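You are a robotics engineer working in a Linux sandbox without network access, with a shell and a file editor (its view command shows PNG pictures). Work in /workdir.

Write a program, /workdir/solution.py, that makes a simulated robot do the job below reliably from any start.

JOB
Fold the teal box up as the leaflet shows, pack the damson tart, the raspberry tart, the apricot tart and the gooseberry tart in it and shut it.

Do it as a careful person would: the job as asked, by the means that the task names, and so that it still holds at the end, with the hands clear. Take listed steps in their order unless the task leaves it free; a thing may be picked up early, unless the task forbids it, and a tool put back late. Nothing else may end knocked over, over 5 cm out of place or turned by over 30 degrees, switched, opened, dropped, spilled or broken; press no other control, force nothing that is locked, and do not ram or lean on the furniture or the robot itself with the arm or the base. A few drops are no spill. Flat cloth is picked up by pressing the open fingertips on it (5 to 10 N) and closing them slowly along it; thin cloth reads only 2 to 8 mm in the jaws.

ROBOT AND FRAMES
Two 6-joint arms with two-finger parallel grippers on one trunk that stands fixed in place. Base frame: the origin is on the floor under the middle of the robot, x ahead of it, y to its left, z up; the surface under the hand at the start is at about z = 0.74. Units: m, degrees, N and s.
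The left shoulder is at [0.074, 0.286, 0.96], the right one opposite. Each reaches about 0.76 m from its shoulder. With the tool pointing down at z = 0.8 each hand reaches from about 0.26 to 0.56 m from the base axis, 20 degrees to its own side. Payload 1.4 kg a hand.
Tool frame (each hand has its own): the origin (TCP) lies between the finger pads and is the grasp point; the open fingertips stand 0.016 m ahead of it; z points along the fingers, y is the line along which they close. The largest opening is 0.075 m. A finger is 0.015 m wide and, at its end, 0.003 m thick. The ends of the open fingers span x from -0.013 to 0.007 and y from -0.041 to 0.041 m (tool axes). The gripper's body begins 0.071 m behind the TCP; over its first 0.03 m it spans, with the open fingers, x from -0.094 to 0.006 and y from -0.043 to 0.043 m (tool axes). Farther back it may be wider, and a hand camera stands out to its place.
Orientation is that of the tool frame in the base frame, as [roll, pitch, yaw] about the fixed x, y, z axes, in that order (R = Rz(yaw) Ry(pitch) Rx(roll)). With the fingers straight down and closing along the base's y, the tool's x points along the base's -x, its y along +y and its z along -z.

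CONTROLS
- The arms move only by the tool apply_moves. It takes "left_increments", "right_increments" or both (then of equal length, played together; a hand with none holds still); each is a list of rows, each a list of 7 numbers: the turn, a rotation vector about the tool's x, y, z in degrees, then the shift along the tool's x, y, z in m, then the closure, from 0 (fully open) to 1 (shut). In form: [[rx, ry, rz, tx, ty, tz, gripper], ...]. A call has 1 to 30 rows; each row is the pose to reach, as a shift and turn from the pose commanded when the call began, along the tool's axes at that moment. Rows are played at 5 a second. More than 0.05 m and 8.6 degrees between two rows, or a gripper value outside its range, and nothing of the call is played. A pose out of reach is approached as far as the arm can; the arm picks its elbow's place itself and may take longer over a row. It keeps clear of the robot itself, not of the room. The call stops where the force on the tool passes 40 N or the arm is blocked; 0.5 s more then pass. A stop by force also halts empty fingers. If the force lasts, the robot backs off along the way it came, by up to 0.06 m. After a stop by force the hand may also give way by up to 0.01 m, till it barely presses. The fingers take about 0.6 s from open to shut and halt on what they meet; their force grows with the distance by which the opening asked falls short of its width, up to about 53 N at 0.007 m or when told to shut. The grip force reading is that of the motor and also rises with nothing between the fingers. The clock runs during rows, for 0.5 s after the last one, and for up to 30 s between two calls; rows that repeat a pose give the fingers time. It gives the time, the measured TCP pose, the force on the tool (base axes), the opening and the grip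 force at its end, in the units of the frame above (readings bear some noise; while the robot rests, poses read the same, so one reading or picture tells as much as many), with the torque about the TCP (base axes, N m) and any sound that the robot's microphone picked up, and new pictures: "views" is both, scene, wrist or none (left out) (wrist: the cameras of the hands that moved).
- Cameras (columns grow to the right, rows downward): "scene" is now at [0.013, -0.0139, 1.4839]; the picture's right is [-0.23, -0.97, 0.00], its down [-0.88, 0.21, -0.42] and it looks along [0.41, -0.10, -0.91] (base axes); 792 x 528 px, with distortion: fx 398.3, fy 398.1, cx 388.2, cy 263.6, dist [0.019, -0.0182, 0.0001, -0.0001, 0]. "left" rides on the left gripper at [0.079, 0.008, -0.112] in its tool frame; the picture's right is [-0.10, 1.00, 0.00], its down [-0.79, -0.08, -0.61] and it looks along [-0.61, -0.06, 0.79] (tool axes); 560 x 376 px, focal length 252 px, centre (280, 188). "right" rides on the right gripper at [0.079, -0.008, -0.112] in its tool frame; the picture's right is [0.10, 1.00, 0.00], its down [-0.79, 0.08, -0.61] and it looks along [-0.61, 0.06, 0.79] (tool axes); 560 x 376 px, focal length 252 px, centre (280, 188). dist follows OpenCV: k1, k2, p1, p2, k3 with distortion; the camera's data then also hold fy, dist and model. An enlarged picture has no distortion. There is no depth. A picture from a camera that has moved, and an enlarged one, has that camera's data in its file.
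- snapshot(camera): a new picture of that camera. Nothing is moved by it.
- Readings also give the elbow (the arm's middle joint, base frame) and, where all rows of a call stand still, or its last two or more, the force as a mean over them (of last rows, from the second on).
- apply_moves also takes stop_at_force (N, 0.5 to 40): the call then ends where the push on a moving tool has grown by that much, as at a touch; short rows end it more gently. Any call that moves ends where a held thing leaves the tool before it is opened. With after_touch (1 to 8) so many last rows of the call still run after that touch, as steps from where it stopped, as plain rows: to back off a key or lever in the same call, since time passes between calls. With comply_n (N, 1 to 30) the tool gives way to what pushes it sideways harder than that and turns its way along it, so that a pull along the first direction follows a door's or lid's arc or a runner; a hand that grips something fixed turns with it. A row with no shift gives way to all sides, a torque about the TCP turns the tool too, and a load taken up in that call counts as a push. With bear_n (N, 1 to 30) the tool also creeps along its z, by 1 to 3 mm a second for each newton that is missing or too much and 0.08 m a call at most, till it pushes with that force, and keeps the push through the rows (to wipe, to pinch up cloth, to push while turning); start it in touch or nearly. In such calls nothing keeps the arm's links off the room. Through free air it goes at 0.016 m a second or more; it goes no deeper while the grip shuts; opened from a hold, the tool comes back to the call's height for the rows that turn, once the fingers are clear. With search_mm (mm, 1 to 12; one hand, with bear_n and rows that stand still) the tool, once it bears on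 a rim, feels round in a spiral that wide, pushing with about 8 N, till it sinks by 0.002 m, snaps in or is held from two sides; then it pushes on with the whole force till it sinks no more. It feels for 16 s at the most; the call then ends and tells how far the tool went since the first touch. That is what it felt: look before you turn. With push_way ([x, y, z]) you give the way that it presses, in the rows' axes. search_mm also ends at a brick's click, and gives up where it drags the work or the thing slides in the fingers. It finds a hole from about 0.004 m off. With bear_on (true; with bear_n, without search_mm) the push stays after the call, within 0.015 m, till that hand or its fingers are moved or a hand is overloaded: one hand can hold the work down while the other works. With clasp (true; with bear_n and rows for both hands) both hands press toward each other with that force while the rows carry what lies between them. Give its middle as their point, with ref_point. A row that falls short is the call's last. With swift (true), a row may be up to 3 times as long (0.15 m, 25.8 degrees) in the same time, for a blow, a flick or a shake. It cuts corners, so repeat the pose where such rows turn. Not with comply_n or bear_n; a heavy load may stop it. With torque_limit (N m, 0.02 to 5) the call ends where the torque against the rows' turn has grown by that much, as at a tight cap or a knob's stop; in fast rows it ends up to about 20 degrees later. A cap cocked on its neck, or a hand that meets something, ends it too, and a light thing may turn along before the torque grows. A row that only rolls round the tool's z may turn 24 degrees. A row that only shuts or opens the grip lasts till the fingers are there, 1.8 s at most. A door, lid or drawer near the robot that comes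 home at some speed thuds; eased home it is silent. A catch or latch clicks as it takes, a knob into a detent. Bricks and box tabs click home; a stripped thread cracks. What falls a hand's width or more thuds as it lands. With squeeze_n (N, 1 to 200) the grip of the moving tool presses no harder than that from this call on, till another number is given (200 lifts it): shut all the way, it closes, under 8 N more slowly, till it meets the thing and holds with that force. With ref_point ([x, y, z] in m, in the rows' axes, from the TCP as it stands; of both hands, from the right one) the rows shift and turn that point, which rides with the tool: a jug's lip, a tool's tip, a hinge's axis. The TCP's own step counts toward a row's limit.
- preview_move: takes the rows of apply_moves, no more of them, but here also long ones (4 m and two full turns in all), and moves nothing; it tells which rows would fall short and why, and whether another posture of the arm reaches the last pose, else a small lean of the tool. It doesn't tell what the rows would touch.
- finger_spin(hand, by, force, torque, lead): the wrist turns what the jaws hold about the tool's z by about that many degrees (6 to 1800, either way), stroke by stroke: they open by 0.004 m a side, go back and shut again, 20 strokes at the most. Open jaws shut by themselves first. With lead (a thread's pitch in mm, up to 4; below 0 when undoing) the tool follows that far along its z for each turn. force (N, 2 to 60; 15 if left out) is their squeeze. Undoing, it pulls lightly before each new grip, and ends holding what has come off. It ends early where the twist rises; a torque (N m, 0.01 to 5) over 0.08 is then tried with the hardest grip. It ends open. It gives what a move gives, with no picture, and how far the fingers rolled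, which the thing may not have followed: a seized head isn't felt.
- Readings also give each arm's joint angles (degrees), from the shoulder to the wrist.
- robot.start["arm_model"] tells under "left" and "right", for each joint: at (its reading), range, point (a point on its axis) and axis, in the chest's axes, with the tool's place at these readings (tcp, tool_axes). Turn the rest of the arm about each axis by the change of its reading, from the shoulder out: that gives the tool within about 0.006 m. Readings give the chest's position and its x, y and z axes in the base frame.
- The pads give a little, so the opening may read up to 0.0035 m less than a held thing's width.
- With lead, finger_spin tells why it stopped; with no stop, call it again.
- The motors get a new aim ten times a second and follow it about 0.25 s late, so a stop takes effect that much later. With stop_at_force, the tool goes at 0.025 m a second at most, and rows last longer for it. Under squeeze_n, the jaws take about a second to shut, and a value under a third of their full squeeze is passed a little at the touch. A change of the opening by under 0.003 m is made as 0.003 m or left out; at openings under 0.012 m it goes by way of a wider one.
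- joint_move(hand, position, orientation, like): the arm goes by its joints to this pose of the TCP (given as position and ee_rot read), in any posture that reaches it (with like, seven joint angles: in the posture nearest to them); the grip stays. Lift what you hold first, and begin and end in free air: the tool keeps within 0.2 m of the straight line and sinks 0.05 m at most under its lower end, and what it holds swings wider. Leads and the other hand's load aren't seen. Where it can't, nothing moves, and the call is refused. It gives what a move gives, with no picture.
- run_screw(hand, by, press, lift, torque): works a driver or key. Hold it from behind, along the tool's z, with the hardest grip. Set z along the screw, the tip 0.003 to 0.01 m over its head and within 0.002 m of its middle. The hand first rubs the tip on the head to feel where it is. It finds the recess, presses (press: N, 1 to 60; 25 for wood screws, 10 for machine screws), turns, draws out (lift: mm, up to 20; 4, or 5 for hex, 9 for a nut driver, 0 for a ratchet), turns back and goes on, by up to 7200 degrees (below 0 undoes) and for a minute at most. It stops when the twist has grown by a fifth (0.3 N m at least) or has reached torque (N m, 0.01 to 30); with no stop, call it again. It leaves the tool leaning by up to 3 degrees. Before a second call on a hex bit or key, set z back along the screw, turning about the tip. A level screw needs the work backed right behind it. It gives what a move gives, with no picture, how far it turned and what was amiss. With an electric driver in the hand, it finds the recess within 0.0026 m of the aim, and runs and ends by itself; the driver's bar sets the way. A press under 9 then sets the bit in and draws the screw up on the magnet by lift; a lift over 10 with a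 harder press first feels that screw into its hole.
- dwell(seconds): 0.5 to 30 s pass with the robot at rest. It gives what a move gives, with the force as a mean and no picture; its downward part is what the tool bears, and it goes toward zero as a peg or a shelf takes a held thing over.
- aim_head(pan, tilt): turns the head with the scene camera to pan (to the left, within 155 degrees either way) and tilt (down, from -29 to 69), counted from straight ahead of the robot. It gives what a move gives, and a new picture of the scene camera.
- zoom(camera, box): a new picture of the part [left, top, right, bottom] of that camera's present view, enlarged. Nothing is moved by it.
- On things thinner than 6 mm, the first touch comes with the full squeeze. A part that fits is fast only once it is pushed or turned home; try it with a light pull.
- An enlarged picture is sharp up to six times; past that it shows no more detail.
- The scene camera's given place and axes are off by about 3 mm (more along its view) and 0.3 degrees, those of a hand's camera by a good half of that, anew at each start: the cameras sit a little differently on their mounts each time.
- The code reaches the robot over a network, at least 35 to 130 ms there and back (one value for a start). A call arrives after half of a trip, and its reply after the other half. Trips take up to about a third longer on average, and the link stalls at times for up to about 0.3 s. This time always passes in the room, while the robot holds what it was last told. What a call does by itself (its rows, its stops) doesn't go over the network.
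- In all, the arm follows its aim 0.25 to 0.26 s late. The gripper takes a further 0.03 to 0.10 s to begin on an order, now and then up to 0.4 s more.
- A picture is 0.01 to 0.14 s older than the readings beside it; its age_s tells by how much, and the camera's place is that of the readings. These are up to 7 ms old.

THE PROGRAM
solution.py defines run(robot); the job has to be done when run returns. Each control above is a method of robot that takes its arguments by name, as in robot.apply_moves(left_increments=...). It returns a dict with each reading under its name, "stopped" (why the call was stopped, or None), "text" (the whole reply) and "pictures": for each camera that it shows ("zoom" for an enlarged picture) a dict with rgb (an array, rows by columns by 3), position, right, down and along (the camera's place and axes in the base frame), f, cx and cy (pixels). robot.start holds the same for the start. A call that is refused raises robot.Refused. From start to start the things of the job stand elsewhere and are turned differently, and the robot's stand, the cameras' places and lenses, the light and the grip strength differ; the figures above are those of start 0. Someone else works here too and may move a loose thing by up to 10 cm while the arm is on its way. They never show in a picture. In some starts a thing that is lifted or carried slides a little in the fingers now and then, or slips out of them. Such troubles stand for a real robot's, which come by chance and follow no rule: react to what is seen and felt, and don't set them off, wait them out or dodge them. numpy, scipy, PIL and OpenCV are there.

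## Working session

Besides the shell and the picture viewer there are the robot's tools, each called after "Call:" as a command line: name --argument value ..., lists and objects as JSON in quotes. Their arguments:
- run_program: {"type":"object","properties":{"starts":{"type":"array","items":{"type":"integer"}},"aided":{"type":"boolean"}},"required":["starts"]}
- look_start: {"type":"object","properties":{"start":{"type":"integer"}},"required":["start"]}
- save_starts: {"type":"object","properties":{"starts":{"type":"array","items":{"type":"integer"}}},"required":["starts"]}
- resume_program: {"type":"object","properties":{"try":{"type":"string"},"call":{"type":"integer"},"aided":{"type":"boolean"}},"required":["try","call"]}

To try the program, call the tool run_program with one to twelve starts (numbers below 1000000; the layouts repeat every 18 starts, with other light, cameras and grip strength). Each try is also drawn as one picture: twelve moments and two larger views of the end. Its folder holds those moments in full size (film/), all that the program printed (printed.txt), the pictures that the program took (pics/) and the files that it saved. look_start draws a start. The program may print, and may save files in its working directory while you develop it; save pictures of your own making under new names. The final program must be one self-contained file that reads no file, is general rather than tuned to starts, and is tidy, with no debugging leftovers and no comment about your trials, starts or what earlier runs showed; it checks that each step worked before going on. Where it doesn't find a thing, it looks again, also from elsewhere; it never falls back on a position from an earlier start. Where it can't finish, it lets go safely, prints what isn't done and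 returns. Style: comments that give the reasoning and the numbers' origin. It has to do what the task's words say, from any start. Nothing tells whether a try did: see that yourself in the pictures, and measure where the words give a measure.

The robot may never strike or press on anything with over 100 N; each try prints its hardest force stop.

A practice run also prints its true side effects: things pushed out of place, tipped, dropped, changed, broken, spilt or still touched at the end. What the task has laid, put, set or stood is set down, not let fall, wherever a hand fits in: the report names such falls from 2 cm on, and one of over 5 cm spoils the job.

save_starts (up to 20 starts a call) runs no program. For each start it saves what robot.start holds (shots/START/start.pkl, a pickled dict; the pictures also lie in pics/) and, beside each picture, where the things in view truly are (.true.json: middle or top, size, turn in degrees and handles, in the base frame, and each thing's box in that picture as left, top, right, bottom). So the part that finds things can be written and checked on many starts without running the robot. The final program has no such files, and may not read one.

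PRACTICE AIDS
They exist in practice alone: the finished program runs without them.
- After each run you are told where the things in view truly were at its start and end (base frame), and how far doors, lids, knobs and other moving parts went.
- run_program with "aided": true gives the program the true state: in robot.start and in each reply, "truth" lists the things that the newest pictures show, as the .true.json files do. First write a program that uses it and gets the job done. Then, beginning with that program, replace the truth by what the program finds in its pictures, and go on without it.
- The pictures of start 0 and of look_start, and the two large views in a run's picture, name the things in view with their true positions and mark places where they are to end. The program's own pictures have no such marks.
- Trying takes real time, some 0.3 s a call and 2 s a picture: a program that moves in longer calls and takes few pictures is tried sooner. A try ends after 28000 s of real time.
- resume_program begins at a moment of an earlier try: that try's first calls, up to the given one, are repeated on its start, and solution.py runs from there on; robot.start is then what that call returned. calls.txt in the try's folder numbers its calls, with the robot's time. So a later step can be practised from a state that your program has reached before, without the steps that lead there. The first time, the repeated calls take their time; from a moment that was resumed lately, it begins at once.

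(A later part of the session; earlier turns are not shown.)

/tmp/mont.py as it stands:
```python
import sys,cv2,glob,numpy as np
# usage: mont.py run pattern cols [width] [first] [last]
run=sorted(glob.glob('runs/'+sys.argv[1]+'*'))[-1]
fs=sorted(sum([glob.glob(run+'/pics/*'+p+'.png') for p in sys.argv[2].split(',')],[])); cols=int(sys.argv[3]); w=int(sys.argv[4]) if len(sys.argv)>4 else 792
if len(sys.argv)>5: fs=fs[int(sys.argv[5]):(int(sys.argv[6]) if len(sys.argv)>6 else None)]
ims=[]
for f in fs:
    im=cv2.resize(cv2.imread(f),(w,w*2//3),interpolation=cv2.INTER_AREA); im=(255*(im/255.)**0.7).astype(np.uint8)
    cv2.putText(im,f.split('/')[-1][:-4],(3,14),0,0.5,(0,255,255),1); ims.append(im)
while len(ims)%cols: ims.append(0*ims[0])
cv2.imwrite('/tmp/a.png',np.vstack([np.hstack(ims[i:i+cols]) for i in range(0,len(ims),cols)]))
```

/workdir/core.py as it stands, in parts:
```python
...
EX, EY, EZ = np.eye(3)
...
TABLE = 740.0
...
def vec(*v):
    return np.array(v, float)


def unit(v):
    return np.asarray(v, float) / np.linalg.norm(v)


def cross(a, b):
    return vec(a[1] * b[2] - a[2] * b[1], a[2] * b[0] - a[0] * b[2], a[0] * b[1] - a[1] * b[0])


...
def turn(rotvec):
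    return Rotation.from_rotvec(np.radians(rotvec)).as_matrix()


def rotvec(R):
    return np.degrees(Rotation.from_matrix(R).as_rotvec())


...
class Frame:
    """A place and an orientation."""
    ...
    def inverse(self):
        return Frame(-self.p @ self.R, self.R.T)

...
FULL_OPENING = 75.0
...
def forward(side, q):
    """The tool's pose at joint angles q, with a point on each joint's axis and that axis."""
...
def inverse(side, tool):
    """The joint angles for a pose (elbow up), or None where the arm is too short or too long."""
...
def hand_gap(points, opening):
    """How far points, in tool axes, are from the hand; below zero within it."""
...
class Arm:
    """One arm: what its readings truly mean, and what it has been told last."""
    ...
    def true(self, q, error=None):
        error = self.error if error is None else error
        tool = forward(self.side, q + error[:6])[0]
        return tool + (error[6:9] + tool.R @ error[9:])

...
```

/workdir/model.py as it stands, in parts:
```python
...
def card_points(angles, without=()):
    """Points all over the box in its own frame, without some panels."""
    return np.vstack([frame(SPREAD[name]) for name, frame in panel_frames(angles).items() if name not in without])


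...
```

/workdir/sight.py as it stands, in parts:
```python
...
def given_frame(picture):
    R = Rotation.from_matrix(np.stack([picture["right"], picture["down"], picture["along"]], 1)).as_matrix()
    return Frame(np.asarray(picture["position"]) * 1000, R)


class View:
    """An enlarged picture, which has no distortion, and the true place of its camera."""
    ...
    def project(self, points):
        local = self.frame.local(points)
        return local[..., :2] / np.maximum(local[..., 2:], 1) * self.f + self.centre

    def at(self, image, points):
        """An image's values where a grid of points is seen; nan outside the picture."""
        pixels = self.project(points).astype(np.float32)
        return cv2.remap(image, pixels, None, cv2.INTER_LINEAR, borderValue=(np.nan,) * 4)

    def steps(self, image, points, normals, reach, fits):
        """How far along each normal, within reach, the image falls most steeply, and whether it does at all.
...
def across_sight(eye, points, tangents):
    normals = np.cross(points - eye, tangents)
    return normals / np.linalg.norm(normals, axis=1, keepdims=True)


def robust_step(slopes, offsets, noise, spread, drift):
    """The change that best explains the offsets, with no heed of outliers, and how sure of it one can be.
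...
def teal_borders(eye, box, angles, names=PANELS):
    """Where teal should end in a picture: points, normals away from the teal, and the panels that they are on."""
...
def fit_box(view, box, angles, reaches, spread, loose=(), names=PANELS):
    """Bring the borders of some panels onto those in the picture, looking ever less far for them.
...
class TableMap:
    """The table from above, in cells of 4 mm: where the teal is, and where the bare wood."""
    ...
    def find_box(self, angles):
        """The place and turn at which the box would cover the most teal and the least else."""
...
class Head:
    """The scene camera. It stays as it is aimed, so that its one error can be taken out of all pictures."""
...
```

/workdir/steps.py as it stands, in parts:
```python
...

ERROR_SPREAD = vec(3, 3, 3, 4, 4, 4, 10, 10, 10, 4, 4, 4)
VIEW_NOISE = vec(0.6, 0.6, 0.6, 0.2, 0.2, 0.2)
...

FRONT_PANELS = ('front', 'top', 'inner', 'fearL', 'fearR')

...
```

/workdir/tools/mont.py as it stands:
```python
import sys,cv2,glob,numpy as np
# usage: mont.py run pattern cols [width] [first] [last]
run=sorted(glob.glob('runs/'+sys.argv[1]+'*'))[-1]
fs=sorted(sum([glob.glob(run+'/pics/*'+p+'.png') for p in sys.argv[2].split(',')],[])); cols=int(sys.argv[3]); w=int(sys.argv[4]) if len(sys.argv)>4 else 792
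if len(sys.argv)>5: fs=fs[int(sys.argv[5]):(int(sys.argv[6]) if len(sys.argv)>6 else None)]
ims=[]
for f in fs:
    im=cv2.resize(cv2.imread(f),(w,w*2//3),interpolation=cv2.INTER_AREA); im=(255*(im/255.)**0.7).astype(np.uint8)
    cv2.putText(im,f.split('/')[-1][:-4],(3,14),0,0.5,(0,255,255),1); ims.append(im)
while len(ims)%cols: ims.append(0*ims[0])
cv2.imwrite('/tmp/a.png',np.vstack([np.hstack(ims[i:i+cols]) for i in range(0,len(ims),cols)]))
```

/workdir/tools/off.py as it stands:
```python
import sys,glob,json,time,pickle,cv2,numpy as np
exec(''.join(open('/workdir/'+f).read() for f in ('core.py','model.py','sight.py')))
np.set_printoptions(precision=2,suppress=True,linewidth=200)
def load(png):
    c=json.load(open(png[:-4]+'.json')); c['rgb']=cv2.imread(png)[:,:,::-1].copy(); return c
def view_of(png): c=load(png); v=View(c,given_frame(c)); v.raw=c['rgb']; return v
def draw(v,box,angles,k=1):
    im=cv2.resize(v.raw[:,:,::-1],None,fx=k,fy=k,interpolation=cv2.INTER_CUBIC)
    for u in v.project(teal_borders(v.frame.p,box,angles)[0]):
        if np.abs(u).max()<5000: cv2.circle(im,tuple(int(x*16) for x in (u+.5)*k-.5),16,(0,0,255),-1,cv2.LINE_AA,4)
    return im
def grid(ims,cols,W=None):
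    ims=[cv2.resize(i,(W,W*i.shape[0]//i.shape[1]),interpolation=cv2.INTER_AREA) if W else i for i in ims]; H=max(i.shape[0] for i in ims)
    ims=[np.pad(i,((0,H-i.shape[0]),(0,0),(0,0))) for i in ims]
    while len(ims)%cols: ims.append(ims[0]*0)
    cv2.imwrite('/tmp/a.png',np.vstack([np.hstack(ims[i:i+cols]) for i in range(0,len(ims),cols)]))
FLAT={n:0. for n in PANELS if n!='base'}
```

Call:
run_program --starts '[2,3,10,12,0,8]' --aided true

```text
start 2: the program ran to its end; ended at 151 s after 85 calls; force stops 0; side effects: none; picture: runs/055_start2/film.png
truly, at the start (base frame, m): teal box middle [0.435, 0.058, 0.741], turned 6.0 degrees; damson tart middle [0.435, -0.321, 0.761], turned -39.0 degrees; teal box inside top [0.435, 0.06, 0.743], turned 6.0 degrees; raspberry tart middle [0.501, -0.374, 0.761], turned -16.0 degrees; apricot tart middle [0.492, -0.251, 0.761], turned 7.0 degrees; gooseberry tart middle [0.557, -0.304, 0.761], turned 30.0 degrees; teal box left side middle [0.33, 0.048, 0.741], turned to 0.0 degrees (shut 90.0, open 0.0); teal box left front ear middle [0.341, -0.064, 0.741], turned to -0.0 degrees (shut 90.0, open 0.0); teal box left back ear middle [0.319, 0.158, 0.741], turned to 0.0 degrees (shut 90.0, open 0.0); teal box front wall middle [0.446, -0.052, 0.741], turned to -0.0 degrees (shut 90.0, open 0.0); teal box back wall middle [0.424, 0.169, 0.741], turned to -0.0 degrees (shut 90.0, open 0.0); cooling board middle [0.496, -0.312, 0.746], turned -39.0 degrees; teal box wall top middle [0.448, -0.079, 0.741], turned to -0.0 degrees (shut 90.0, open 0.0); teal box inner wall middle [0.451, -0.106, 0.741], turned to 0.0 degrees (shut 90.0, open 0.0); teal box left lid wing middle [0.319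, 0.268, 0.741], turned to 0.0 degrees (shut 90.0, open 0.0); teal box right side middle [0.54, 0.069, 0.741], turned to 0.0 degrees (shut 90.0, open 0.0)
truly, at the end (base frame, m): teal box middle [0.435, 0.058, 0.741], turned 6.0 degrees; damson tart middle [0.435, -0.321, 0.761], turned -39.0 degrees; teal box inside top [0.435, 0.06, 0.743], turned 6.0 degrees; raspberry tart middle [0.501, -0.374, 0.761], turned -16.0 degrees; apricot tart middle [0.492, -0.251, 0.761], turned 7.0 degrees; gooseberry tart middle [0.557, -0.304, 0.761], turned 30.0 degrees; teal box lid flap middle [0.404, 0.374, 0.741], turned to 0.0 degrees (shut 90.0, open 0.0)
truly, parts that move: teal box left side turns from 90 (shut) to 0 (open) degrees: 0 at the start, 0 to 0 on the way, 0 at the end; teal box left front ear turns from 90 (shut) to 0 (open) degrees: -0 at the start, -0 to -0 on the way, -0 at the end; teal box left back ear turns from 90 (shut) to 0 (open) degrees: 0 at the start, 0 to 0 on the way, 0 at the end; teal box front wall turns from 90 (shut) to 0 (open) degrees: -0 at the start, -0 to -0 on the way, -0 at the end; teal box back wall turns from 90 (shut) to 0 (open) degrees: -0 at the start, -0 to -0 on the way, -0 at the end; teal box wall top turns from 90 (shut) to 0 (open) degrees: -0 at the start, -0 to -0 on the way, -0 at the end; teal box inner wall turns from 90 (shut) to 0 (open) degrees: 0 at the start, 0 to 0 on the way, 0 at the end; teal box left lid wing turns from 90 (shut) to 0 (open) degrees: 0 at the start, 0 to 0 on the way, 0 at the end
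left 12 0.9
right 12 1.0
['stopped', 'text', '1.00 times; it has an f, cx and cy of its own', 'truth', 'pictures'] (376, 560, 3)

start 3: the program ran to its end; ended at 148 s after 84 calls; force stops 0; side effects: none; picture: runs/055_start3/film.png
truly, at the start (base frame, m): teal box middle [0.518, 0.296, 0.741], turned -12.0 degrees; damson tart middle [0.489, -0.148, 0.761], turned 27.0 degrees; teal box inside top [0.518, 0.298, 0.743], turned -12.0 degrees; raspberry tart middle [0.564, -0.11, 0.761], turned 50.0 degrees; apricot tart middle [0.449, -0.068, 0.761], turned 73.0 degrees; gooseberry tart middle [0.524, -0.03, 0.761], turned 96.0 degrees; teal box left front ear middle [0.391, 0.209, 0.741], turned to -0.0 degrees (shut 90.0, open 0.0); teal box left side middle [0.415, 0.318, 0.741], turned to 0.0 degrees (shut 90.0, open 0.0); teal box front wall middle [0.495, 0.188, 0.741], turned to -0.0 degrees (shut 90.0, open 0.0); teal box wall top middle [0.489, 0.161, 0.741], turned to -0.0 degrees (shut 90.0, open 0.0); teal box inner wall middle [0.483, 0.135, 0.741], turned to 0.0 degrees (shut 90.0, open 0.0); teal box left back ear middle [0.438, 0.426, 0.741], turned to 0.0 degrees (shut 90.0, open 0.0); teal box right front ear middle [0.598, 0.164, 0.741], turned to -0.0 degrees (shut 90.0, open 0.0); teal box back wall middle [0.541, 0.404, 0.741], turned to -0.0 degrees (shut 90.0, open 0.0); teal box right side middle [0.621, 0.274, 0.741], turned to 0.0 degrees (shut 90.0, open 0.0); cooling board middle [0.507, -0.089, 0.746], turned 27.0 degrees
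truly, at the end (base frame, m): teal box middle [0.518, 0.296, 0.741], turned -12.0 degrees; damson tart middle [0.489, -0.148, 0.761], turned 27.0 degrees; teal box inside top [0.518, 0.298, 0.743], turned -12.0 degrees; raspberry tart middle [0.564, -0.11, 0.761], turned 50.0 degrees; apricot tart middle [0.449, -0.068, 0.761], turned 73.0 degrees; gooseberry tart middle [0.524, -0.03, 0.761], turned 96.0 degrees; teal box left lid wing middle [0.471, 0.531, 0.741], turned to 0.0 degrees (shut 90.0, open 0.0); teal box left back ear middle [0.438, 0.426, 0.741], turned to 0.0 degrees (shut 90.0, open 0.0)
truly, parts that move: teal box left front ear turns from 90 (shut) to 0 (open) degrees: -0 at the start, -0 to -0 on the way, -0 at the end; teal box left side turns from 90 (shut) to 0 (open) degrees: 0 at the start, 0 to 0 on the way, 0 at the end; teal box front wall turns from 90 (shut) to 0 (open) degrees: -0 at the start, -0 to -0 on the way, -0 at the end; teal box wall top turns from 90 (shut) to 0 (open) degrees: -0 at the start, -0 to -0 on the way, -0 at the end; teal box inner wall turns from 90 (shut) to 0 (open) degrees: 0 at the start, 0 to 0 on the way, 0 at the end; teal box left back ear turns from 90 (shut) to 0 (open) degrees: 0 at the start, 0 to 0 on the way, 0 at the end; teal box right front ear turns from 90 (shut) to 0 (open) degrees: -0 at the start, -0 to -0 on the way, -0 at the end; teal box back wall turns from 90 (shut) to 0 (open) degrees: -0 at the start, -0 to -0 on the way, -0 at the end
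left 12 1.2
right 12 0.4
['stopped', 'text', '1.00 times; it has an f, cx and cy of its own', 'truth', 'pictures'] (376, 560, 3)

start 10: the program ran to its end; ended at 161 s after 86 calls; force stops 0; side effects: none; picture: runs/055_start10/film.png
truly, at the start (base frame, m): teal box middle [0.314, 0.326, 0.741], turned 19.0 degrees; damson tart middle [0.358, -0.183, 0.761], turned -18.0 degrees; teal box inside top [0.314, 0.327, 0.743], turned 19.0 degrees; raspberry tart middle [0.438, -0.21, 0.761], turned 5.0 degrees; apricot tart middle [0.387, -0.098, 0.761], turned 28.0 degrees; gooseberry tart middle [0.467, -0.124, 0.761], turned 51.0 degrees; cooling board middle [0.412, -0.154, 0.746], turned -18.0 degrees; teal box left front ear middle [0.251, 0.185, 0.741], turned to -0.0 degrees (shut 90.0, open 0.0); teal box inner wall middle [0.367, 0.169, 0.741], turned to 0.0 degrees (shut 90.0, open 0.0); teal box wall top middle [0.359, 0.195, 0.741], turned to -0.0 degrees (shut 90.0, open 0.0); teal box front wall middle [0.35, 0.221, 0.741], turned to -0.0 degrees (shut 90.0, open 0.0); teal box left side middle [0.214, 0.291, 0.741], turned to 0.0 degrees (shut 90.0, open 0.0); teal box right front ear middle [0.45, 0.253, 0.741], turned to -0.0 degrees (shut 90.0, open 0.0); teal box right side middle [0.414, 0.36, 0.741], turned to 0.0 degrees (shut 90.0, open 0.0); teal box left back ear middle [0.179, 0.396, 0.741], turned to 0.0 degrees (shut 90.0, open 0.0); teal box back wall middle [0.278, 0.43, 0.741], turned to -0.0 degrees (shut 90.0, open 0.0)
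truly, at the end (base frame, m): teal box middle [0.314, 0.326, 0.741], turned 19.0 degrees; damson tart middle [0.358, -0.183, 0.761], turned -18.0 degrees; teal box inside top [0.314, 0.327, 0.743], turned 19.0 degrees; raspberry tart middle [0.438, -0.21, 0.761], turned 5.0 degrees; apricot tart middle [0.387, -0.098, 0.761], turned 28.0 degrees; gooseberry tart middle [0.467, -0.124, 0.761], turned 51.0 degrees; teal box lid flap middle [0.211, 0.626, 0.741], turned to 0.0 degrees (shut 90.0, open 0.0); teal box left lid wing middle [0.153, 0.502, 0.741], turned to 0.0 degrees (shut 90.0, open 0.0); teal box lid middle [0.244, 0.53, 0.741], turned to 0.0 degrees (shut 90.0, open 0.0); teal box right lid wing middle [0.334, 0.564, 0.741], turned to 0.0 degrees (shut 90.0, open 0.0); teal box back wall middle [0.278, 0.43, 0.741], turned to -0.0 degrees (shut 90.0, open 0.0); teal box left back ear middle [0.179, 0.396, 0.741], turned to 0.0 degrees (shut 90.0, open 0.0); teal box right back ear middle [0.378, 0.464, 0.741], turned to 0.0 degrees (shut 90.0, open 0.0); wooden peg middle [0.25, -0.92, 0.748], turned -75.0 degrees; teal box left side middle [0.214, 0.291, 0.741], turned to 0.0 degrees (shut 90.0, open 0.0); peg tin middle [0.39, -0.88, 0.765], turned -90.0 degrees
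truly, parts that move: teal box left front ear turns from 90 (shut) to 0 (open) degrees: -0 at the start, -0 to -0 on the way, -0 at the end; teal box inner wall turns from 90 (shut) to 0 (open) degrees: 0 at the start, 0 to 0 on the way, 0 at the end; teal box wall top turns from 90 (shut) to 0 (open) degrees: -0 at the start, -0 to -0 on the way, -0 at the end; teal box front wall turns from 90 (shut) to 0 (open) degrees: -0 at the start, -0 to -0 on the way, -0 at the end; teal box left side turns from 90 (shut) to 0 (open) degrees: 0 at the start, 0 to 0 on the way, 0 at the end; teal box right front ear turns from 90 (shut) to 0 (open) degrees: -0 at the start, -0 to -0 on the way, -0 at the end; teal box right side turns from 90 (shut) to 0 (open) degrees: 0 at the start, 0 to 0 on the way, 0 at the end; teal box left back ear turns from 90 (shut) to 0 (open) degrees: 0 at the start, 0 to 0 on the way, 0 at the end
left 12 1.0
right 12 0.4
['stopped', 'text', '1.00 times; it has an f, cx and cy of its own', 'truth', 'pictures'] (376, 560, 3)

start 12: the program ran to its end; ended at 145 s after 84 calls; force stops 0; side effects: none; picture: runs/055_start12/film.png
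truly, at the start (base frame, m): teal box middle [0.434, 0.338, 0.741], turned -5.0 degrees; damson tart middle [0.392, 0.015, 0.761], turned -149.0 degrees; teal box inside top [0.434, 0.34, 0.743], turned -5.0 degrees; raspberry tart middle [0.319, -0.028, 0.761], turned -126.0 degrees; apricot tart middle [0.438, -0.063, 0.761], turned -103.0 degrees; gooseberry tart middle [0.365, -0.105, 0.761], turned -80.0 degrees; teal box left front ear middle [0.319, 0.235, 0.741], turned to -0.0 degrees (shut 90.0, open 0.0); cooling board middle [0.379, -0.045, 0.746], turned -149.0 degrees; teal box wall top middle [0.421, 0.2, 0.741], turned to -0.0 degrees (shut 90.0, open 0.0); teal box front wall middle [0.424, 0.228, 0.741], turned to -0.0 degrees (shut 90.0, open 0.0); teal box inner wall middle [0.419, 0.173, 0.741], turned to 0.0 degrees (shut 90.0, open 0.0); teal box left side middle [0.329, 0.347, 0.741], turned to 0.0 degrees (shut 90.0, open 0.0); teal box right front ear middle [0.529, 0.216, 0.741], turned to -0.0 degrees (shut 90.0, open 0.0); teal box left back ear middle [0.339, 0.457, 0.741], turned to 0.0 degrees (shut 90.0, open 0.0); teal box right side middle [0.539, 0.328, 0.741], turned to 0.0 degrees (shut 90.0, open 0.0); teal box back wall middle [0.444, 0.448, 0.741], turned to -0.0 degrees (shut 90.0, open 0.0)
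truly, at the end (base frame, m): teal box middle [0.434, 0.338, 0.741], turned -5.0 degrees; damson tart middle [0.392, 0.015, 0.761], turned -149.0 degrees; teal box inside top [0.434, 0.34, 0.743], turned -5.0 degrees; raspberry tart middle [0.319, -0.028, 0.761], turned -126.0 degrees; apricot tart middle [0.438, -0.063, 0.761], turned -103.0 degrees; gooseberry tart middle [0.365, -0.105, 0.761], turned -80.0 degrees; teal box left lid wing middle [0.358, 0.565, 0.741], turned to 0.0 degrees (shut 90.0, open 0.0); teal box left back ear middle [0.339, 0.457, 0.741], turned to 0.0 degrees (shut 90.0, open 0.0); teal box lid middle [0.453, 0.553, 0.741], turned to 0.0 degrees (shut 90.0, open 0.0); teal box lid flap middle [0.462, 0.654, 0.741], turned to 0.0 degrees (shut 90.0, open 0.0); wooden peg middle [0.351, -0.87, 0.748], turned -75.0 degrees; teal box left side middle [0.329, 0.347, 0.741], turned to 0.0 degrees (shut 90.0, open 0.0); teal box back wall middle [0.444, 0.448, 0.741], turned to -0.0 degrees (shut 90.0, open 0.0)
truly, parts that move: teal box left front ear turns from 90 (shut) to 0 (open) degrees: -0 at the start, -0 to -0 on the way, -0 at the end; teal box wall top turns from 90 (shut) to 0 (open) degrees: -0 at the start, -0 to -0 on the way, -0 at the end; teal box front wall turns from 90 (shut) to 0 (open) degrees: -0 at the start, -0 to -0 on the way, -0 at the end; teal box inner wall turns from 90 (shut) to 0 (open) degrees: 0 at the start, 0 to 0 on the way, 0 at the end; teal box left side turns from 90 (shut) to 0 (open) degrees: 0 at the start, 0 to 0 on the way, 0 at the end; teal box right front ear turns from 90 (shut) to 0 (open) degrees: -0 at the start, -0 to -0 on the way, -0 at the end; teal box left back ear turns from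 90 (shut) to 0 (open) degrees: 0 at the start, 0 to 0 on the way, 0 at the end; teal box right side turns from 90 (shut) to 0 (open) degrees: 0 at the start, 0 to 0 on the way, 0 at the end
left 12 1.0
right 12 0.4
['stopped', 'text', '1.00 times; it has an f, cx and cy of its own', 'truth', 'pictures'] (376, 560, 3)

start 0: the program ran to its end; ended at 150 s after 84 calls; force stops 0; side effects: none; picture: runs/055_start0/film.png
truly, at the start (base frame, m): teal box middle [0.368, 0.126, 0.741], turned 37.0 degrees; damson tart middle [0.396, -0.217, 0.761], turned -147.0 degrees; teal box inside top [0.367, 0.127, 0.743], turned 37.0 degrees; raspberry tart middle [0.326, -0.263, 0.761], turned -124.0 degrees; apricot tart middle [0.445, -0.292, 0.761], turned -101.0 degrees; gooseberry tart middle [0.375, -0.338, 0.761], turned -78.0 degrees; teal box left side middle [0.284, 0.063, 0.741], turned to 0.0 degrees (shut 90.0, open 0.0); teal box left front ear middle [0.351, -0.027, 0.741], turned to -0.0 degrees (shut 90.0, open 0.0); teal box left back ear middle [0.218, 0.151, 0.741], turned to 0.0 degrees (shut 90.0, open 0.0); teal box front wall middle [0.435, 0.037, 0.741], turned to -0.0 degrees (shut 90.0, open 0.0); teal box back wall middle [0.302, 0.215, 0.741], turned to -0.0 degrees (shut 90.0, open 0.0); teal box wall top middle [0.451, 0.015, 0.741], turned to -0.0 degrees (shut 90.0, open 0.0); cooling board middle [0.385, -0.278, 0.746], turned -147.0 degrees; teal box inner wall middle [0.467, -0.006, 0.741], turned to 0.0 degrees (shut 90.0, open 0.0); teal box left lid wing middle [0.16, 0.244, 0.741], turned to 0.0 degrees (shut 90.0, open 0.0); teal box right side middle [0.453, 0.189, 0.741], turned to 0.0 degrees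 (shut 90.0, open 0.0)
truly, at the end (base frame, m): teal box middle [0.368, 0.126, 0.741], turned 37.0 degrees; damson tart middle [0.396, -0.217, 0.761], turned -147.0 degrees; teal box inside top [0.367, 0.127, 0.743], turned 37.0 degrees; raspberry tart middle [0.326, -0.263, 0.761], turned -124.0 degrees; apricot tart middle [0.445, -0.292, 0.761], turned -101.0 degrees; gooseberry tart middle [0.375, -0.338, 0.761], turned -78.0 degrees; teal box lid flap middle [0.178, 0.38, 0.741], turned to 0.0 degrees (shut 90.0, open 0.0); teal box right lid wing middle [0.313, 0.359, 0.741], turned to 0.0 degrees (shut 90.0, open 0.0); teal box lid middle [0.239, 0.299, 0.741], turned to 0.0 degrees (shut 90.0, open 0.0)
truly, parts that move: teal box left side turns from 90 (shut) to 0 (open) degrees: 0 at the start, 0 to 0 on the way, 0 at the end; teal box left front ear turns from 90 (shut) to 0 (open) degrees: -0 at the start, -0 to -0 on the way, -0 at the end; teal box left back ear turns from 90 (shut) to 0 (open) degrees: 0 at the start, 0 to 0 on the way, 0 at the end; teal box front wall turns from 90 (shut) to 0 (open) degrees: -0 at the start, -0 to -0 on the way, -0 at the end; teal box back wall turns from 90 (shut) to 0 (open) degrees: -0 at the start, -0 to -0 on the way, -0 at the end; teal box wall top turns from 90 (shut) to 0 (open) degrees: -0 at the start, -0 to -0 on the way, -0 at the end; teal box inner wall turns from 90 (shut) to 0 (open) degrees: 0 at the start, 0 to 0 on the way, 0 at the end; teal box left lid wing turns from 90 (shut) to 0 (open) degrees: 0 at the start, 0 to 0 on the way, 0 at the end
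left 12 1.1
right 12 1.1
['stopped', 'text', '1.00 times; it has an f, cx and cy of its own', 'truth', 'pictures'] (376, 560, 3)

start 8: the program ran to its end; ended at 156 s after 84 calls; force stops 0; side effects: none; picture: runs/055_start8/film.png
truly, at the start (base frame, m): teal box middle [0.388, 0.035, 0.741], turned -2.0 degrees; damson tart middle [0.526, -0.325, 0.761], turned -32.0 degrees; teal box inside top [0.388, 0.037, 0.743], turned -2.0 degrees; raspberry tart middle [0.598, -0.369, 0.761], turned -9.0 degrees; apricot tart middle [0.574, -0.248, 0.761], turned 14.0 degrees; gooseberry tart middle [0.645, -0.293, 0.761], turned 37.0 degrees; teal box left side middle [0.282, 0.039, 0.741], turned to 0.0 degrees (shut 90.0, open 0.0); teal box left front ear middle [0.278, -0.074, 0.741], turned to -0.0 degrees (shut 90.0, open 0.0); teal box left back ear middle [0.286, 0.149, 0.741], turned to 0.0 degrees (shut 90.0, open 0.0); teal box front wall middle [0.384, -0.076, 0.741], turned to -0.0 degrees (shut 90.0, open 0.0); teal box wall top middle [0.383, -0.103, 0.741], turned to -0.0 degrees (shut 90.0, open 0.0); teal box back wall middle [0.391, 0.146, 0.741], turned to -0.0 degrees (shut 90.0, open 0.0); teal box inner wall middle [0.382, -0.13, 0.741], turned to 0.0 degrees (shut 90.0, open 0.0); teal box right side middle [0.493, 0.031, 0.741], turned to 0.0 degrees (shut 90.0, open 0.0); teal box right front ear middle [0.489, -0.081, 0.741], turned to -0.0 degrees (shut 90.0, open 0.0); teal box left lid wing middle [0.3, 0.258, 0.741], turned to 0.0 degrees (shut 90.0, open 0.0)
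truly, at the end (base frame, m): teal box middle [0.388, 0.035, 0.741], turned -2.0 degrees; damson tart middle [0.526, -0.325, 0.761], turned -32.0 degrees; teal box inside top [0.388, 0.037, 0.743], turned -2.0 degrees; raspberry tart middle [0.598, -0.369, 0.761], turned -9.0 degrees; apricot tart middle [0.574, -0.248, 0.761], turned 14.0 degrees; gooseberry tart middle [0.645, -0.293, 0.761], turned 37.0 degrees; teal box lid flap middle [0.398, 0.352, 0.741], turned to 0.0 degrees (shut 90.0, open 0.0)
truly, parts that move: teal box left side turns from 90 (shut) to 0 (open) degrees: 0 at the start, 0 to 0 on the way, 0 at the end; teal box left front ear turns from 90 (shut) to 0 (open) degrees: -0 at the start, -0 to -0 on the way, -0 at the end; teal box left back ear turns from 90 (shut) to 0 (open) degrees: 0 at the start, 0 to 0 on the way, 0 at the end; teal box front wall turns from 90 (shut) to 0 (open) degrees: -0 at the start, -0 to -0 on the way, -0 at the end; teal box wall top turns from 90 (shut) to 0 (open) degrees: -0 at the start, -0 to -0 on the way, -0 at the end; teal box back wall turns from 90 (shut) to 0 (open) degrees: -0 at the start, -0 to -0 on the way, -0 at the end; teal box inner wall turns from 90 (shut) to 0 (open) degrees: 0 at the start, 0 to 0 on the way, 0 at the end; teal box right side turns from 90 (shut) to 0 (open) degrees: 0 at the start, 0 to 0 on the way, 0 at the end
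left 12 1.0
right 12 1.1
['stopped', 'text', '1.00 times; it has an f, cx and cy of its own', 'truth', 'pictures'] (376, 560, 3)
```

```bash
cd /workdir; ls runs/055_start10 runs/055_start10/pics | head -50; python3 tools/mont.py 055_start10 zoom 6 330; cat runs/055_start10/calls.txt | head -20
```

```text
runs/055_start10:
calls.txt
film
film.png
log.pkl
pics
printed.txt
solution.py

runs/055_start10/pics:
000_left.json
000_left.png
000_right.json
000_right.png
000_scene.json
000_scene.png
007_scene.json
007_scene.png
008_zoom.json
008_zoom.png
009_zoom.json
009_zoom.png
010_zoom.json
010_zoom.png
014_zoom.json
014_zoom.png
017_zoom.json
017_zoom.png
021_zoom.json
021_zoom.png
025_zoom.json
025_zoom.png
028_zoom.json
028_zoom.png
032_zoom.json
032_zoom.png
036_zoom.json
036_zoom.png
040_zoom.json
040_zoom.png
044_zoom.json
044_zoom.png
050_zoom.json
050_zoom.png
053_zoom.json
053_zoom.png
057_zoom.json
057_zoom.png
065_zoom.json
065_zoom.png
1 6.7 s apply_moves
2 9.1 s apply_moves
3 15.7 s apply_moves
4 17.5 s apply_moves
5 18.7 s aim_head
6 18.9 s zoom
7 19.2 s zoom
8 19.4 s zoom
9 23.8 s apply_moves
10 24.9 s dwell
11 25.0 s zoom
12 27.0 s apply_moves
13 28.1 s dwell
14 28.2 s zoom
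15 31.5 s apply_moves
16 32.6 s dwell
17 32.7 s zoom
18 36.3 s apply_moves
19 37.4 s dwell
20 37.5 s zoom
```

View /tmp/a.png

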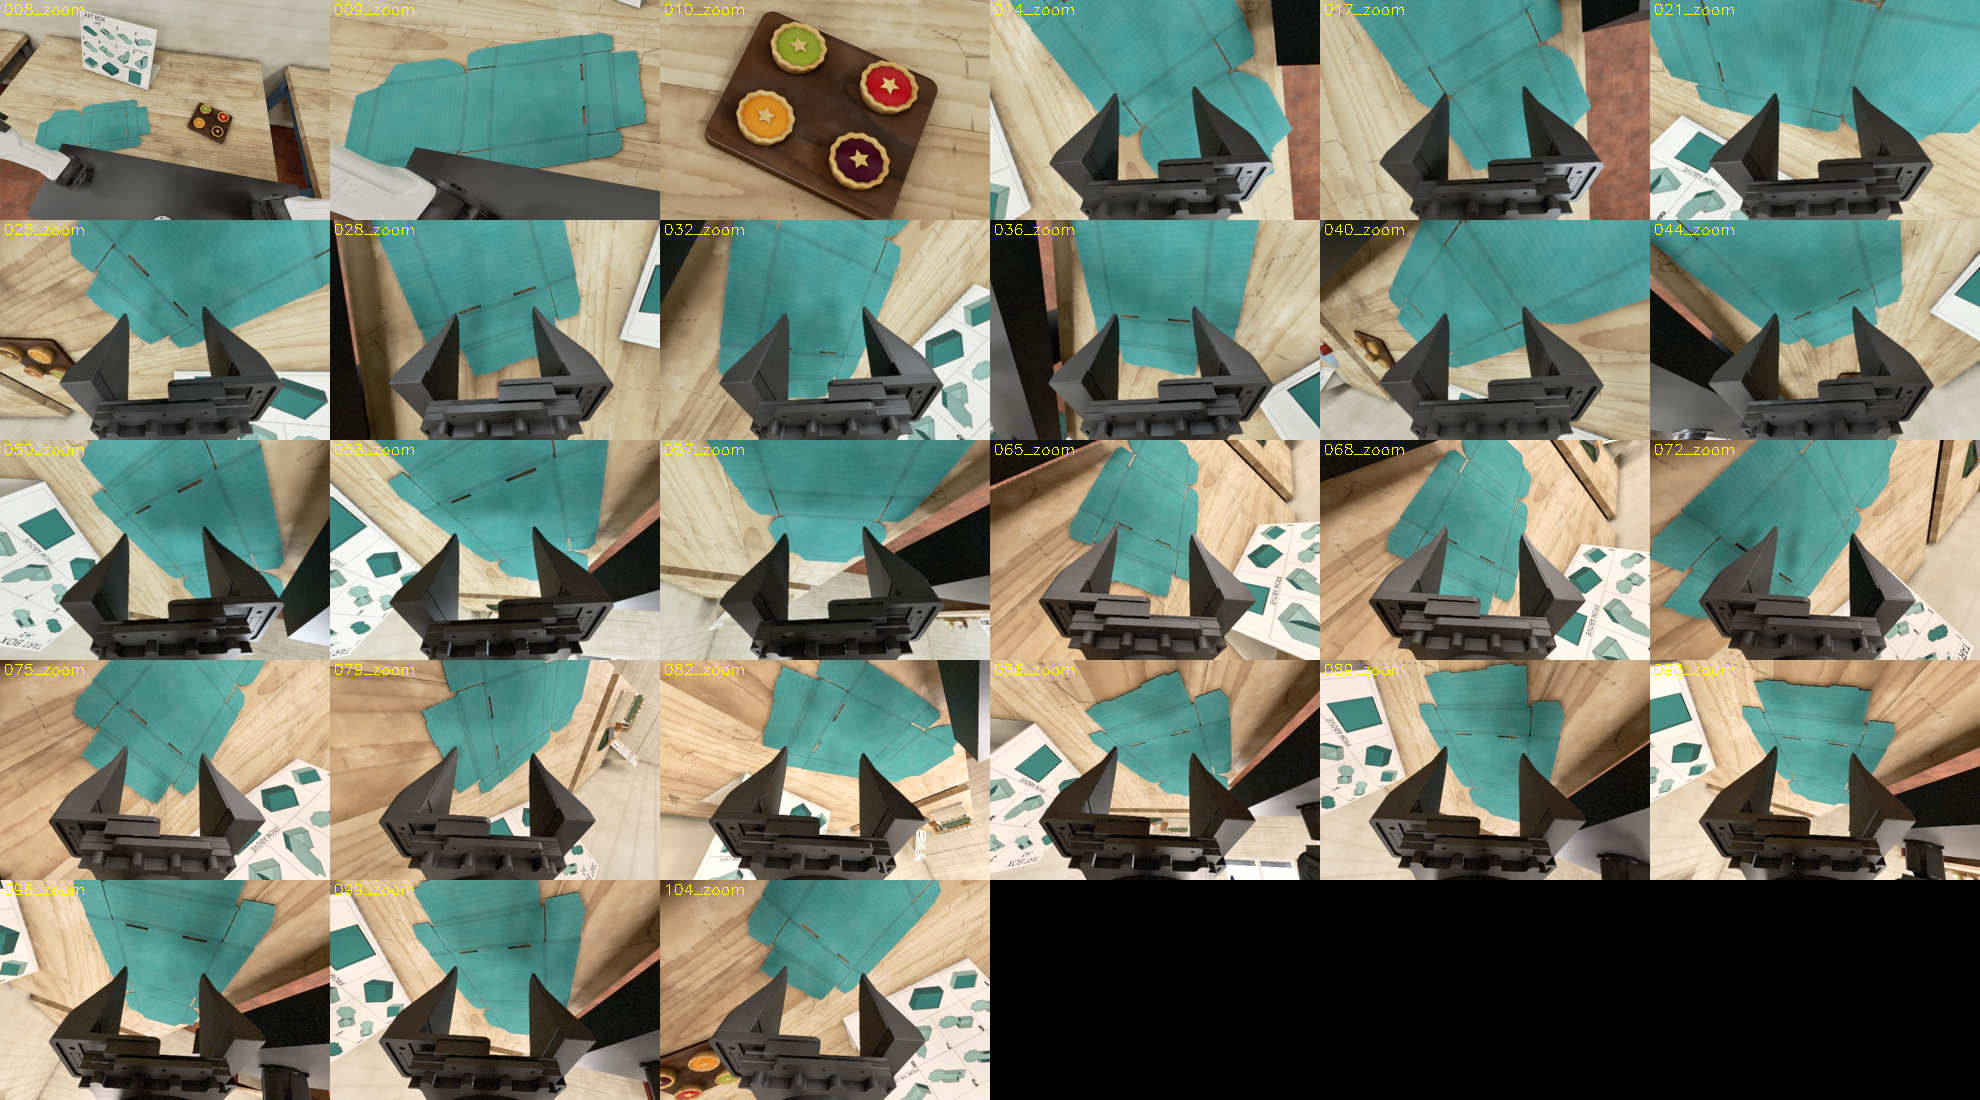

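```bash
cd /workdir && cat >> sight.py <<'EOF'

    def level(self, box):
        """Take out the camera's error, from the flat blank: it lies level on the table. Gives its true place."""
        view = self.view(box(card_points({})))
        seen = fit_box(view, box, {}, (6, 3, 2, 2), vec(30, 30, 5, 0.4, 0.4, 10))[0]
        sight = seen.p - view.frame.p
        box = level(*(seen.p + sight * (TABLE - seen.p[2]) / sight[2]), seen.yaw)
        self.error = self.error * view.frame.inverse() * box * seen.inverse() * view.frame
        return box


# ---------------------------------------------------------------- the hands' cameras

def make_finger_edges():
    """Points on the edges that the open fingers show the camera, and directions with the finger to their left."""
    rows = []
    for a, b, count in (((6, 2.1, 12.5), (6, 6.63, -13.11), 14), ((6, 8.2, -16.8), (6, 21.99, -50), 16),
                        ((-32.1, 0, -20), (-8.66, 0, 14), 16), ((6, 0.64, 16), (6, 0.8, 16), 3)):
        for side in (1, -1):
            start, end = ((vec(*corner) + EY * FULL_OPENING / 2) * (1, side, 1) for corner in (a, b))
            rows += [(*point, *unit(end - start) * side) for point in np.linspace(start, end, count)]
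    return np.hsplit(np.array(rows), 2)


FINGER_EDGES = make_finger_edges()


def camera_mount(pictures, given):
    """A hand camera's place in the tool's frame, from where it sees the open fingers.

    They are dark and stay in place, so in the mean of some pictures they stand out against whatever was behind.
    """
    view = View({**pictures[0], "rgb": np.mean([picture["rgb"] for picture in pictures], 0)}, given)
    dark, (points, tangents), drift = -view.rgb.mean(2), FINGER_EDGES, np.zeros(3)
    for reach in (6, 4, 2, 1, 1):
        normals = across_sight(view.frame.p, points, tangents)
        offsets, found, pixel = view.steps(dark, points, normals, reach,
                                           lambda inner, outer: view.at(dark, inner) > view.at(dark, outer) + 20)
        change = robust_step(-normals[found], offsets[found], np.hypot(pixel[found] / 2, reach / 6), np.full(3, 3.0), drift)[0]
        view.frame, drift = view.frame + change, drift + change
    return view.frame


def hand_shadow(view, mount, opening):
    """The pixels of a hand camera's picture that the hand itself may fill."""
    height, width = view.teal.shape
    rows, columns = np.mgrid[2:height:4, 2:width:4]
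    rays = np.dstack([(np.dstack([columns, rows]) - view.centre) / view.f, np.ones(rows.shape)]).reshape(-1, 3)
    gap = np.min([hand_gap(mount(rays * depth), opening) for depth in range(60, 165, 4)], 0)
    return cv2.resize(np.float32(gap.reshape(rows.shape)), (width, height)) < 3.5


def sight_blank(view, box):
    """The flat blank in a hand camera's picture, though the camera may be turned by some degrees more than supposed."""
    points, normals, _ = teal_borders(view.frame.p, box, {})
    probes = (points[::3] + vec(-15, -5, 5, 15)[:, None, None] * normals[::3]) - view.frame.p
    turns = [view.frame.R @ turn(angles) @ view.frame.R.T for angles in np.mgrid[-9:10:1.5, -9:10:1.5, -6:7:3].reshape(3, -1).T]
    scores = [np.nansum((view.at(view.teal, probes @ R.T + view.frame.p) - 0.5) * vec(1, 1, -1, -1)[:, None]) for R in turns]
    R = turns[int(np.argmax(scores))]
    return fit_box(view, Frame(view.frame.p + R @ (box.p - view.frame.p), R @ box.R), {}, (12, 8, 5, 3, 2, 2), vec(30, 30, 15, 4, 4, 4))[::2]


ERROR_SPREAD = vec(3, 3, 3, 4, 4, 4, 10, 10, 10, 4, 4, 4)
VIEW_NOISE = vec(0.6, 0.6, 0.6, 0.2, 0.2, 0.2)


def difference(a, b):
    """The shift and the turn that take pose b to pose a."""
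    return np.append(a.p - b.p, rotvec(a.R @ b.R.T))


def fit_arm(arm, shots, box):
    """Set an arm's errors and its camera's mount from shots (angles read, picture) of the blank.

    Gives the number of shots that agree with them.
    """
    q, picture = shots[0]
    arm.mount = camera_mount([picture for _, picture in shots], forward(arm.side, q)[0].inverse() * given_frame(picture))
    views = [View(picture, None) for _, picture in shots]
    hidden = hand_shadow(views[0], arm.mount, FULL_OPENING)
    for _ in range(2):
        sightings = []
        for (q, _), view in zip(shots, views):
            view.frame, view.teal[hidden] = arm.true(q) * arm.mount, np.nan
            seen, certainty = sight_blank(view, box)
            # The joints' friction puts each pose off a little, which counts the more the farther the blank is.
            lever = np.eye(6)
            lever[:3, 3:] = np.radians(np.cross(np.eye(3), seen.p - arm.true(q).p)).T
            doubt = 4 * np.linalg.inv(certainty) + lever @ np.diag(VIEW_NOISE ** 2) @ lever.T
            sightings.append((q, arm.true(q).inverse() * seen, np.linalg.inv(np.linalg.cholesky(doubt))))

        def misfits(error):
            return np.array([weight @ difference(arm.true(q, error) * seen, box) for q, seen, weight in sightings])

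        for loss in ("soft_l1", "cauchy"):
            arm.error = least_squares(lambda error: np.append(misfits(error), error / ERROR_SPREAD), arm.error, loss=loss, f_scale=2).x
    arm.dbg = misfits(arm.error), [difference(arm.true(q) * seen, box) for q, seen, _ in sightings], views, [arm.true(q) * seen for q, seen, _ in sightings]
    return int((np.abs(misfits(arm.error)).max(1) < 4).sum())
EOF
python3 - <<'EOF'
import re
s=open('/workdir/steps.py').read()
a=s.index('ERROR_SPREAD ='); b=s.index("FRONT_PANELS =")
open('/workdir/steps.py','w').write(s[:a]+s[b:])
EOF
cat > tools/cal.py <<'EOF'
exec(open('/workdir/tools/off.py').read())
class FakeRig:
    def __init__(s,pics): s.pics=pics
    def zoom(s,*a): return s.pics.pop(0)
def get(run):
    log=pickle.load(open(run+'/log.pkl','rb')); zs=sorted(glob.glob(run+'/pics/*zoom.png')); pics=[load(z) for z in zs]
    head=Head(FakeRig(pics[:3])); head.picture=load(sorted(glob.glob(run+'/pics/*scene.png'))[1])
    wide=head.view(); box=TableMap(wide).find_box({}); box=fit_box(wide,box,{},(14,8,4,2),vec(30,30,.01,.001,.001,10))[0]
    b0=box; box=head.level(box)
    T={t['name']:t for t in log['truth']}; print(run,'box',b0.p[:2],round(b0.yaw,2),box.p[:2],round(box.yaw,2),'truth',T['teal box']['centre'],'head err',head.error.p,rotvec(head.error.R))
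    arms={}
    for h in('left','right'):
        shots=[]
        for (n,r,_),p in zip(log['views'],pics[3:]):
            if n==h: r['text']=''; arm=Arm(h,r); shots.append((arm.q,p))
        t=time.time(); n=fit_arm(arm,shots,box); arm.shots=shots; arms[h]=arm
        print(' ',h,n,'%.1fs'%(time.time()-t),'mount',arm.mount.p,'err',arm.error,'rms',np.sqrt((arm.dbg[0]**2).mean()).round(2))
    return head,box,arms,log
if __name__=='__main__':
    for s in sys.argv[1:]:
        head,box,arms,log=get(glob.glob('/workdir/runs/'+s)[0])
        if len(sys.argv)==2:
            for a in arms.values(): print(np.c_[a.dbg[0],a.dbg[1]])
            ims=[]
            for a in arms.values():
                for v,b,(q,p) in zip(a.dbg[2],a.dbg[3],a.shots):
                    v.frame=a.true(q)*a.mount; v.raw=p['rgb'].copy(); v.raw[np.isnan(v.teal)]//=2; ims.append(draw(v,b,{}))
            grid(ims,5,400)
EOF
python3 tools/cal.py 055_start2
```

```text
/workdir/runs/055_start2 box [431.92  59.15] 5.6 [431.83  59.13] 5.59 truth [0.435, 0.058, 0.741] head err [-0.41  4.04  0.1 ] [ 0.27  0.03 -0.02]
  left 12 3.1s mount [  82.44    3.23 -111.26] err [ 0.62  0.38  0.68  1.76  1.42  0.96  9.8   1.54  3.53 -3.71  6.03 -2.69] rms 1.11
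  right 11 3.3s mount [  79.27  -11.4  -111.97] err [  1.     0.79  -0.46  -3.11   4.99   1.8  -16.64   5.14   3.46   0.91   6.12  -1.85] rms 1.54
[[-1.06 -0.02 -0.27 -1.73  1.31  1.58 -1.16 -0.06 -0.39 -0.32  0.88  0.12]
 [-0.68  0.01  0.99 -1.25  1.3  -1.03 -0.57  0.02  0.99 -0.39  0.69 -0.25]
 [-0.78 -1.86  0.58 -1.28  0.68 -0.98 -0.6  -1.57  0.76 -0.43  0.38 -0.27]
 [-0.07  0.21 -0.12 -0.99  0.15 -0.44 -0.08  0.17 -0.27 -0.24 -0.12 -0.16]
 [ 0.19  0.55  0.46 -0.41  0.48  0.72  0.23  0.48  0.38 -0.28  0.42  0.13]
 [-0.7  -1.55  0.85 -0.53  1.35  1.28 -0.59 -1.51 -0.03 -0.14  0.34  0.26]
 [ 0.81 -2.21  0.08 -1.04  3.12  2.39  0.68 -1.92 -0.53 -0.36  0.68  0.36]
 [-1.44  0.7   1.13  0.4   0.54 -1.77 -1.2   0.72  0.82  0.1   0.02 -0.46]
 [-0.75 -0.37  0.52 -0.5  -1.74 -0.87 -0.8   0.03  0.25 -0.26 -0.96 -0.36]
 [ 1.69 -0.34 -0.01 -1.13 -1.1   1.79  1.39 -1.21  0.29 -0.11 -0.38  0.42]
 [ 0.96  0.68 -0.66 -0.8   0.24 -0.48  0.82  0.7  -0.55 -0.1   0.24  0.04]
 [-0.64  1.56 -2.93 -0.14  0.41 -0.08 -0.63  1.28 -3.14  0.58  0.36 -0.15]]
[[-0.82 -3.16 -2.04  2.12  1.33 -0.9  -0.75 -2.46 -2.28 -0.16  0.34 -0.13]
 [-1.55  0.03 -1.7   1.07 -0.95  0.62 -1.78 -1.55 -2.16  0.29 -1.64 -0.01]
 [-0.19 -0.63  2.35  2.19  0.03 -0.59 -0.15 -0.53  2.18  0.44  0.35 -0.12]
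 [ 1.78  1.44 -1.79  1.1   0.41 -0.56  1.73  1.57 -1.24  0.13  0.36 -0.08]
 [-1.13 -1.01  1.59 -1.35  1.05  0.8  -1.42 -1.58  0.88  0.03  0.34  0.28]
 [-0.21  1.86  2.1   1.48 -0.4  -1.03 -0.16  2.41  0.86  0.35 -0.06 -0.05]
 [-0.2   2.16  2.93  3.49  0.77 -1.12 -0.2   2.37  2.63  0.29  0.37 -0.28]
 [-0.34  4.92  2.41  0.12  1.7   1.03 -0.27  4.13  1.41  0.24  0.81  0.21]
 [-1.48  3.69  0.37 -0.29  1.06  2.25 -1.28  3.67  0.24 -0.22  0.86 -0.01]
 [ 0.35 -0.48  0.14  0.23  2.22  0.34  0.39 -0.81 -0.14  0.11  0.52 -0.18]
 [ 0.85 -0.45  0.97  0.26  2.22  0.51  0.82 -1.19  0.02  0.17  0.43 -0.15]
 [ 0.03 -0.4  -1.35  0.85  1.18  0.33  0.05 -0.69 -1.26  0.08  0.21  0.09]]
```

```bash
cd /workdir && cat > /tmp/f.py <<'EOF'
__name__='x'
exec(open('/workdir/tools/cal.py').read())
ims=[]
for s in (2,10,0):
  head,box,arms,log=get('/workdir/runs/055_start%d'%s)
  for a in arms.values():
    q,p=a.shots[0]; g=forward(a.side,q)[0].inverse()*given_frame(p); print('given',g.p,rotvec(g.R),p['f'],p['cx'],p['cy'])
    m=np.mean([p['rgb'] for _,p in a.shots],0); v=View({**p,'rgb':m},a.mount)
    im=cv2.resize(m[120:330,80:480,::-1].astype(np.uint8),None,fx=2.4,fy=2.4,interpolation=cv2.INTER_CUBIC); im=(255*(im/255)**.6).astype(np.uint8)
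    for u in v.project(FINGER_EDGES[0]): cv2.circle(im,tuple(map(int,((u+.5-[80,120])*2.4-.5)*16)),20,(0,0,255),-1,cv2.LINE_AA,4)
    ims.append(im)
grid(ims,2)
EOF
python3 /tmp/f.py
```

```text
/workdir/runs/055_start2 box [431.92  59.15] 5.6 [431.83  59.13] 5.59 truth [0.435, 0.058, 0.741] head err [-0.41  4.04  0.1 ] [ 0.27  0.03 -0.02]
  left 12 3.2s mount [  82.44    3.23 -111.26] err [ 0.62  0.38  0.68  1.76  1.42  0.96  9.8   1.54  3.53 -3.71  6.03 -2.69] rms 1.11
  right 11 3.2s mount [  79.27  -11.4  -111.97] err [  1.     0.79  -0.46  -3.11   4.99   1.8  -16.64   5.14   3.46   0.91   6.12  -1.85] rms 1.54
given [  80.13    5.96 -111.75] [-28.41 -31.4   91.8 ] 251.7 280.0 188.0
given [  77.41   -8.67 -112.45] [-30.56 -27.78  81.01] 251.7 280.0 188.0
/workdir/runs/055_start10 box [317.1  325.67] 18.9 [317.24 326.01] 18.99 truth [0.314, 0.326, 0.741] head err [-2.36 -1.05  3.52] [-0.08  0.08 -0.05]
  left 12 3.1s mount [  81.4     4.47 -111.44] err [-0.22  0.18  1.35 -2.08  0.33  3.64  4.96  1.26  2.47 -2.62  3.16 -5.24] rms 0.89
  right 12 3.2s mount [  78.92  -10.77 -112.31] err [ 0.14  1.49 -0.22  0.53  1.3  -1.39  5.1   1.01  7.27  2.1   4.   -2.89] rms 0.87
given [  79.78    6.32 -111.76] [-28.41 -31.27  91.74] 251.7 280.0 188.0
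given [  77.58   -8.84 -112.65] [-30.48 -27.81  81.12] 251.7 280.0 188.0
/workdir/runs/055_start0 box [365.78 126.82] 37.18 [366.11 127.1 ] 37.02 truth [0.368, 0.126, 0.741] head err [4.56 2.84 2.1 ] [ 0.17 -0.31  0.18]
  left 12 3.0s mount [  81.26    4.18 -111.49] err [-0.2   0.1   0.82 -2.53  0.4  -1.52 -6.68 -1.61  2.33 -1.72  4.88 -2.9 ] rms 1.08
  right 12 3.1s mount [  77.61  -13.8  -109.74] err [-0.08  0.88  0.41 -1.77  1.24  3.7  -8.38 -3.51  6.86  3.96  7.22 -3.47] rms 1.19
given [  79.98    5.65 -111.75] [-28.56 -31.38  91.81] 251.7 280.0 188.0
given [  77.35   -9.01 -112.78] [-30.66 -27.66  81.21] 251.7 280.0 188.0
```

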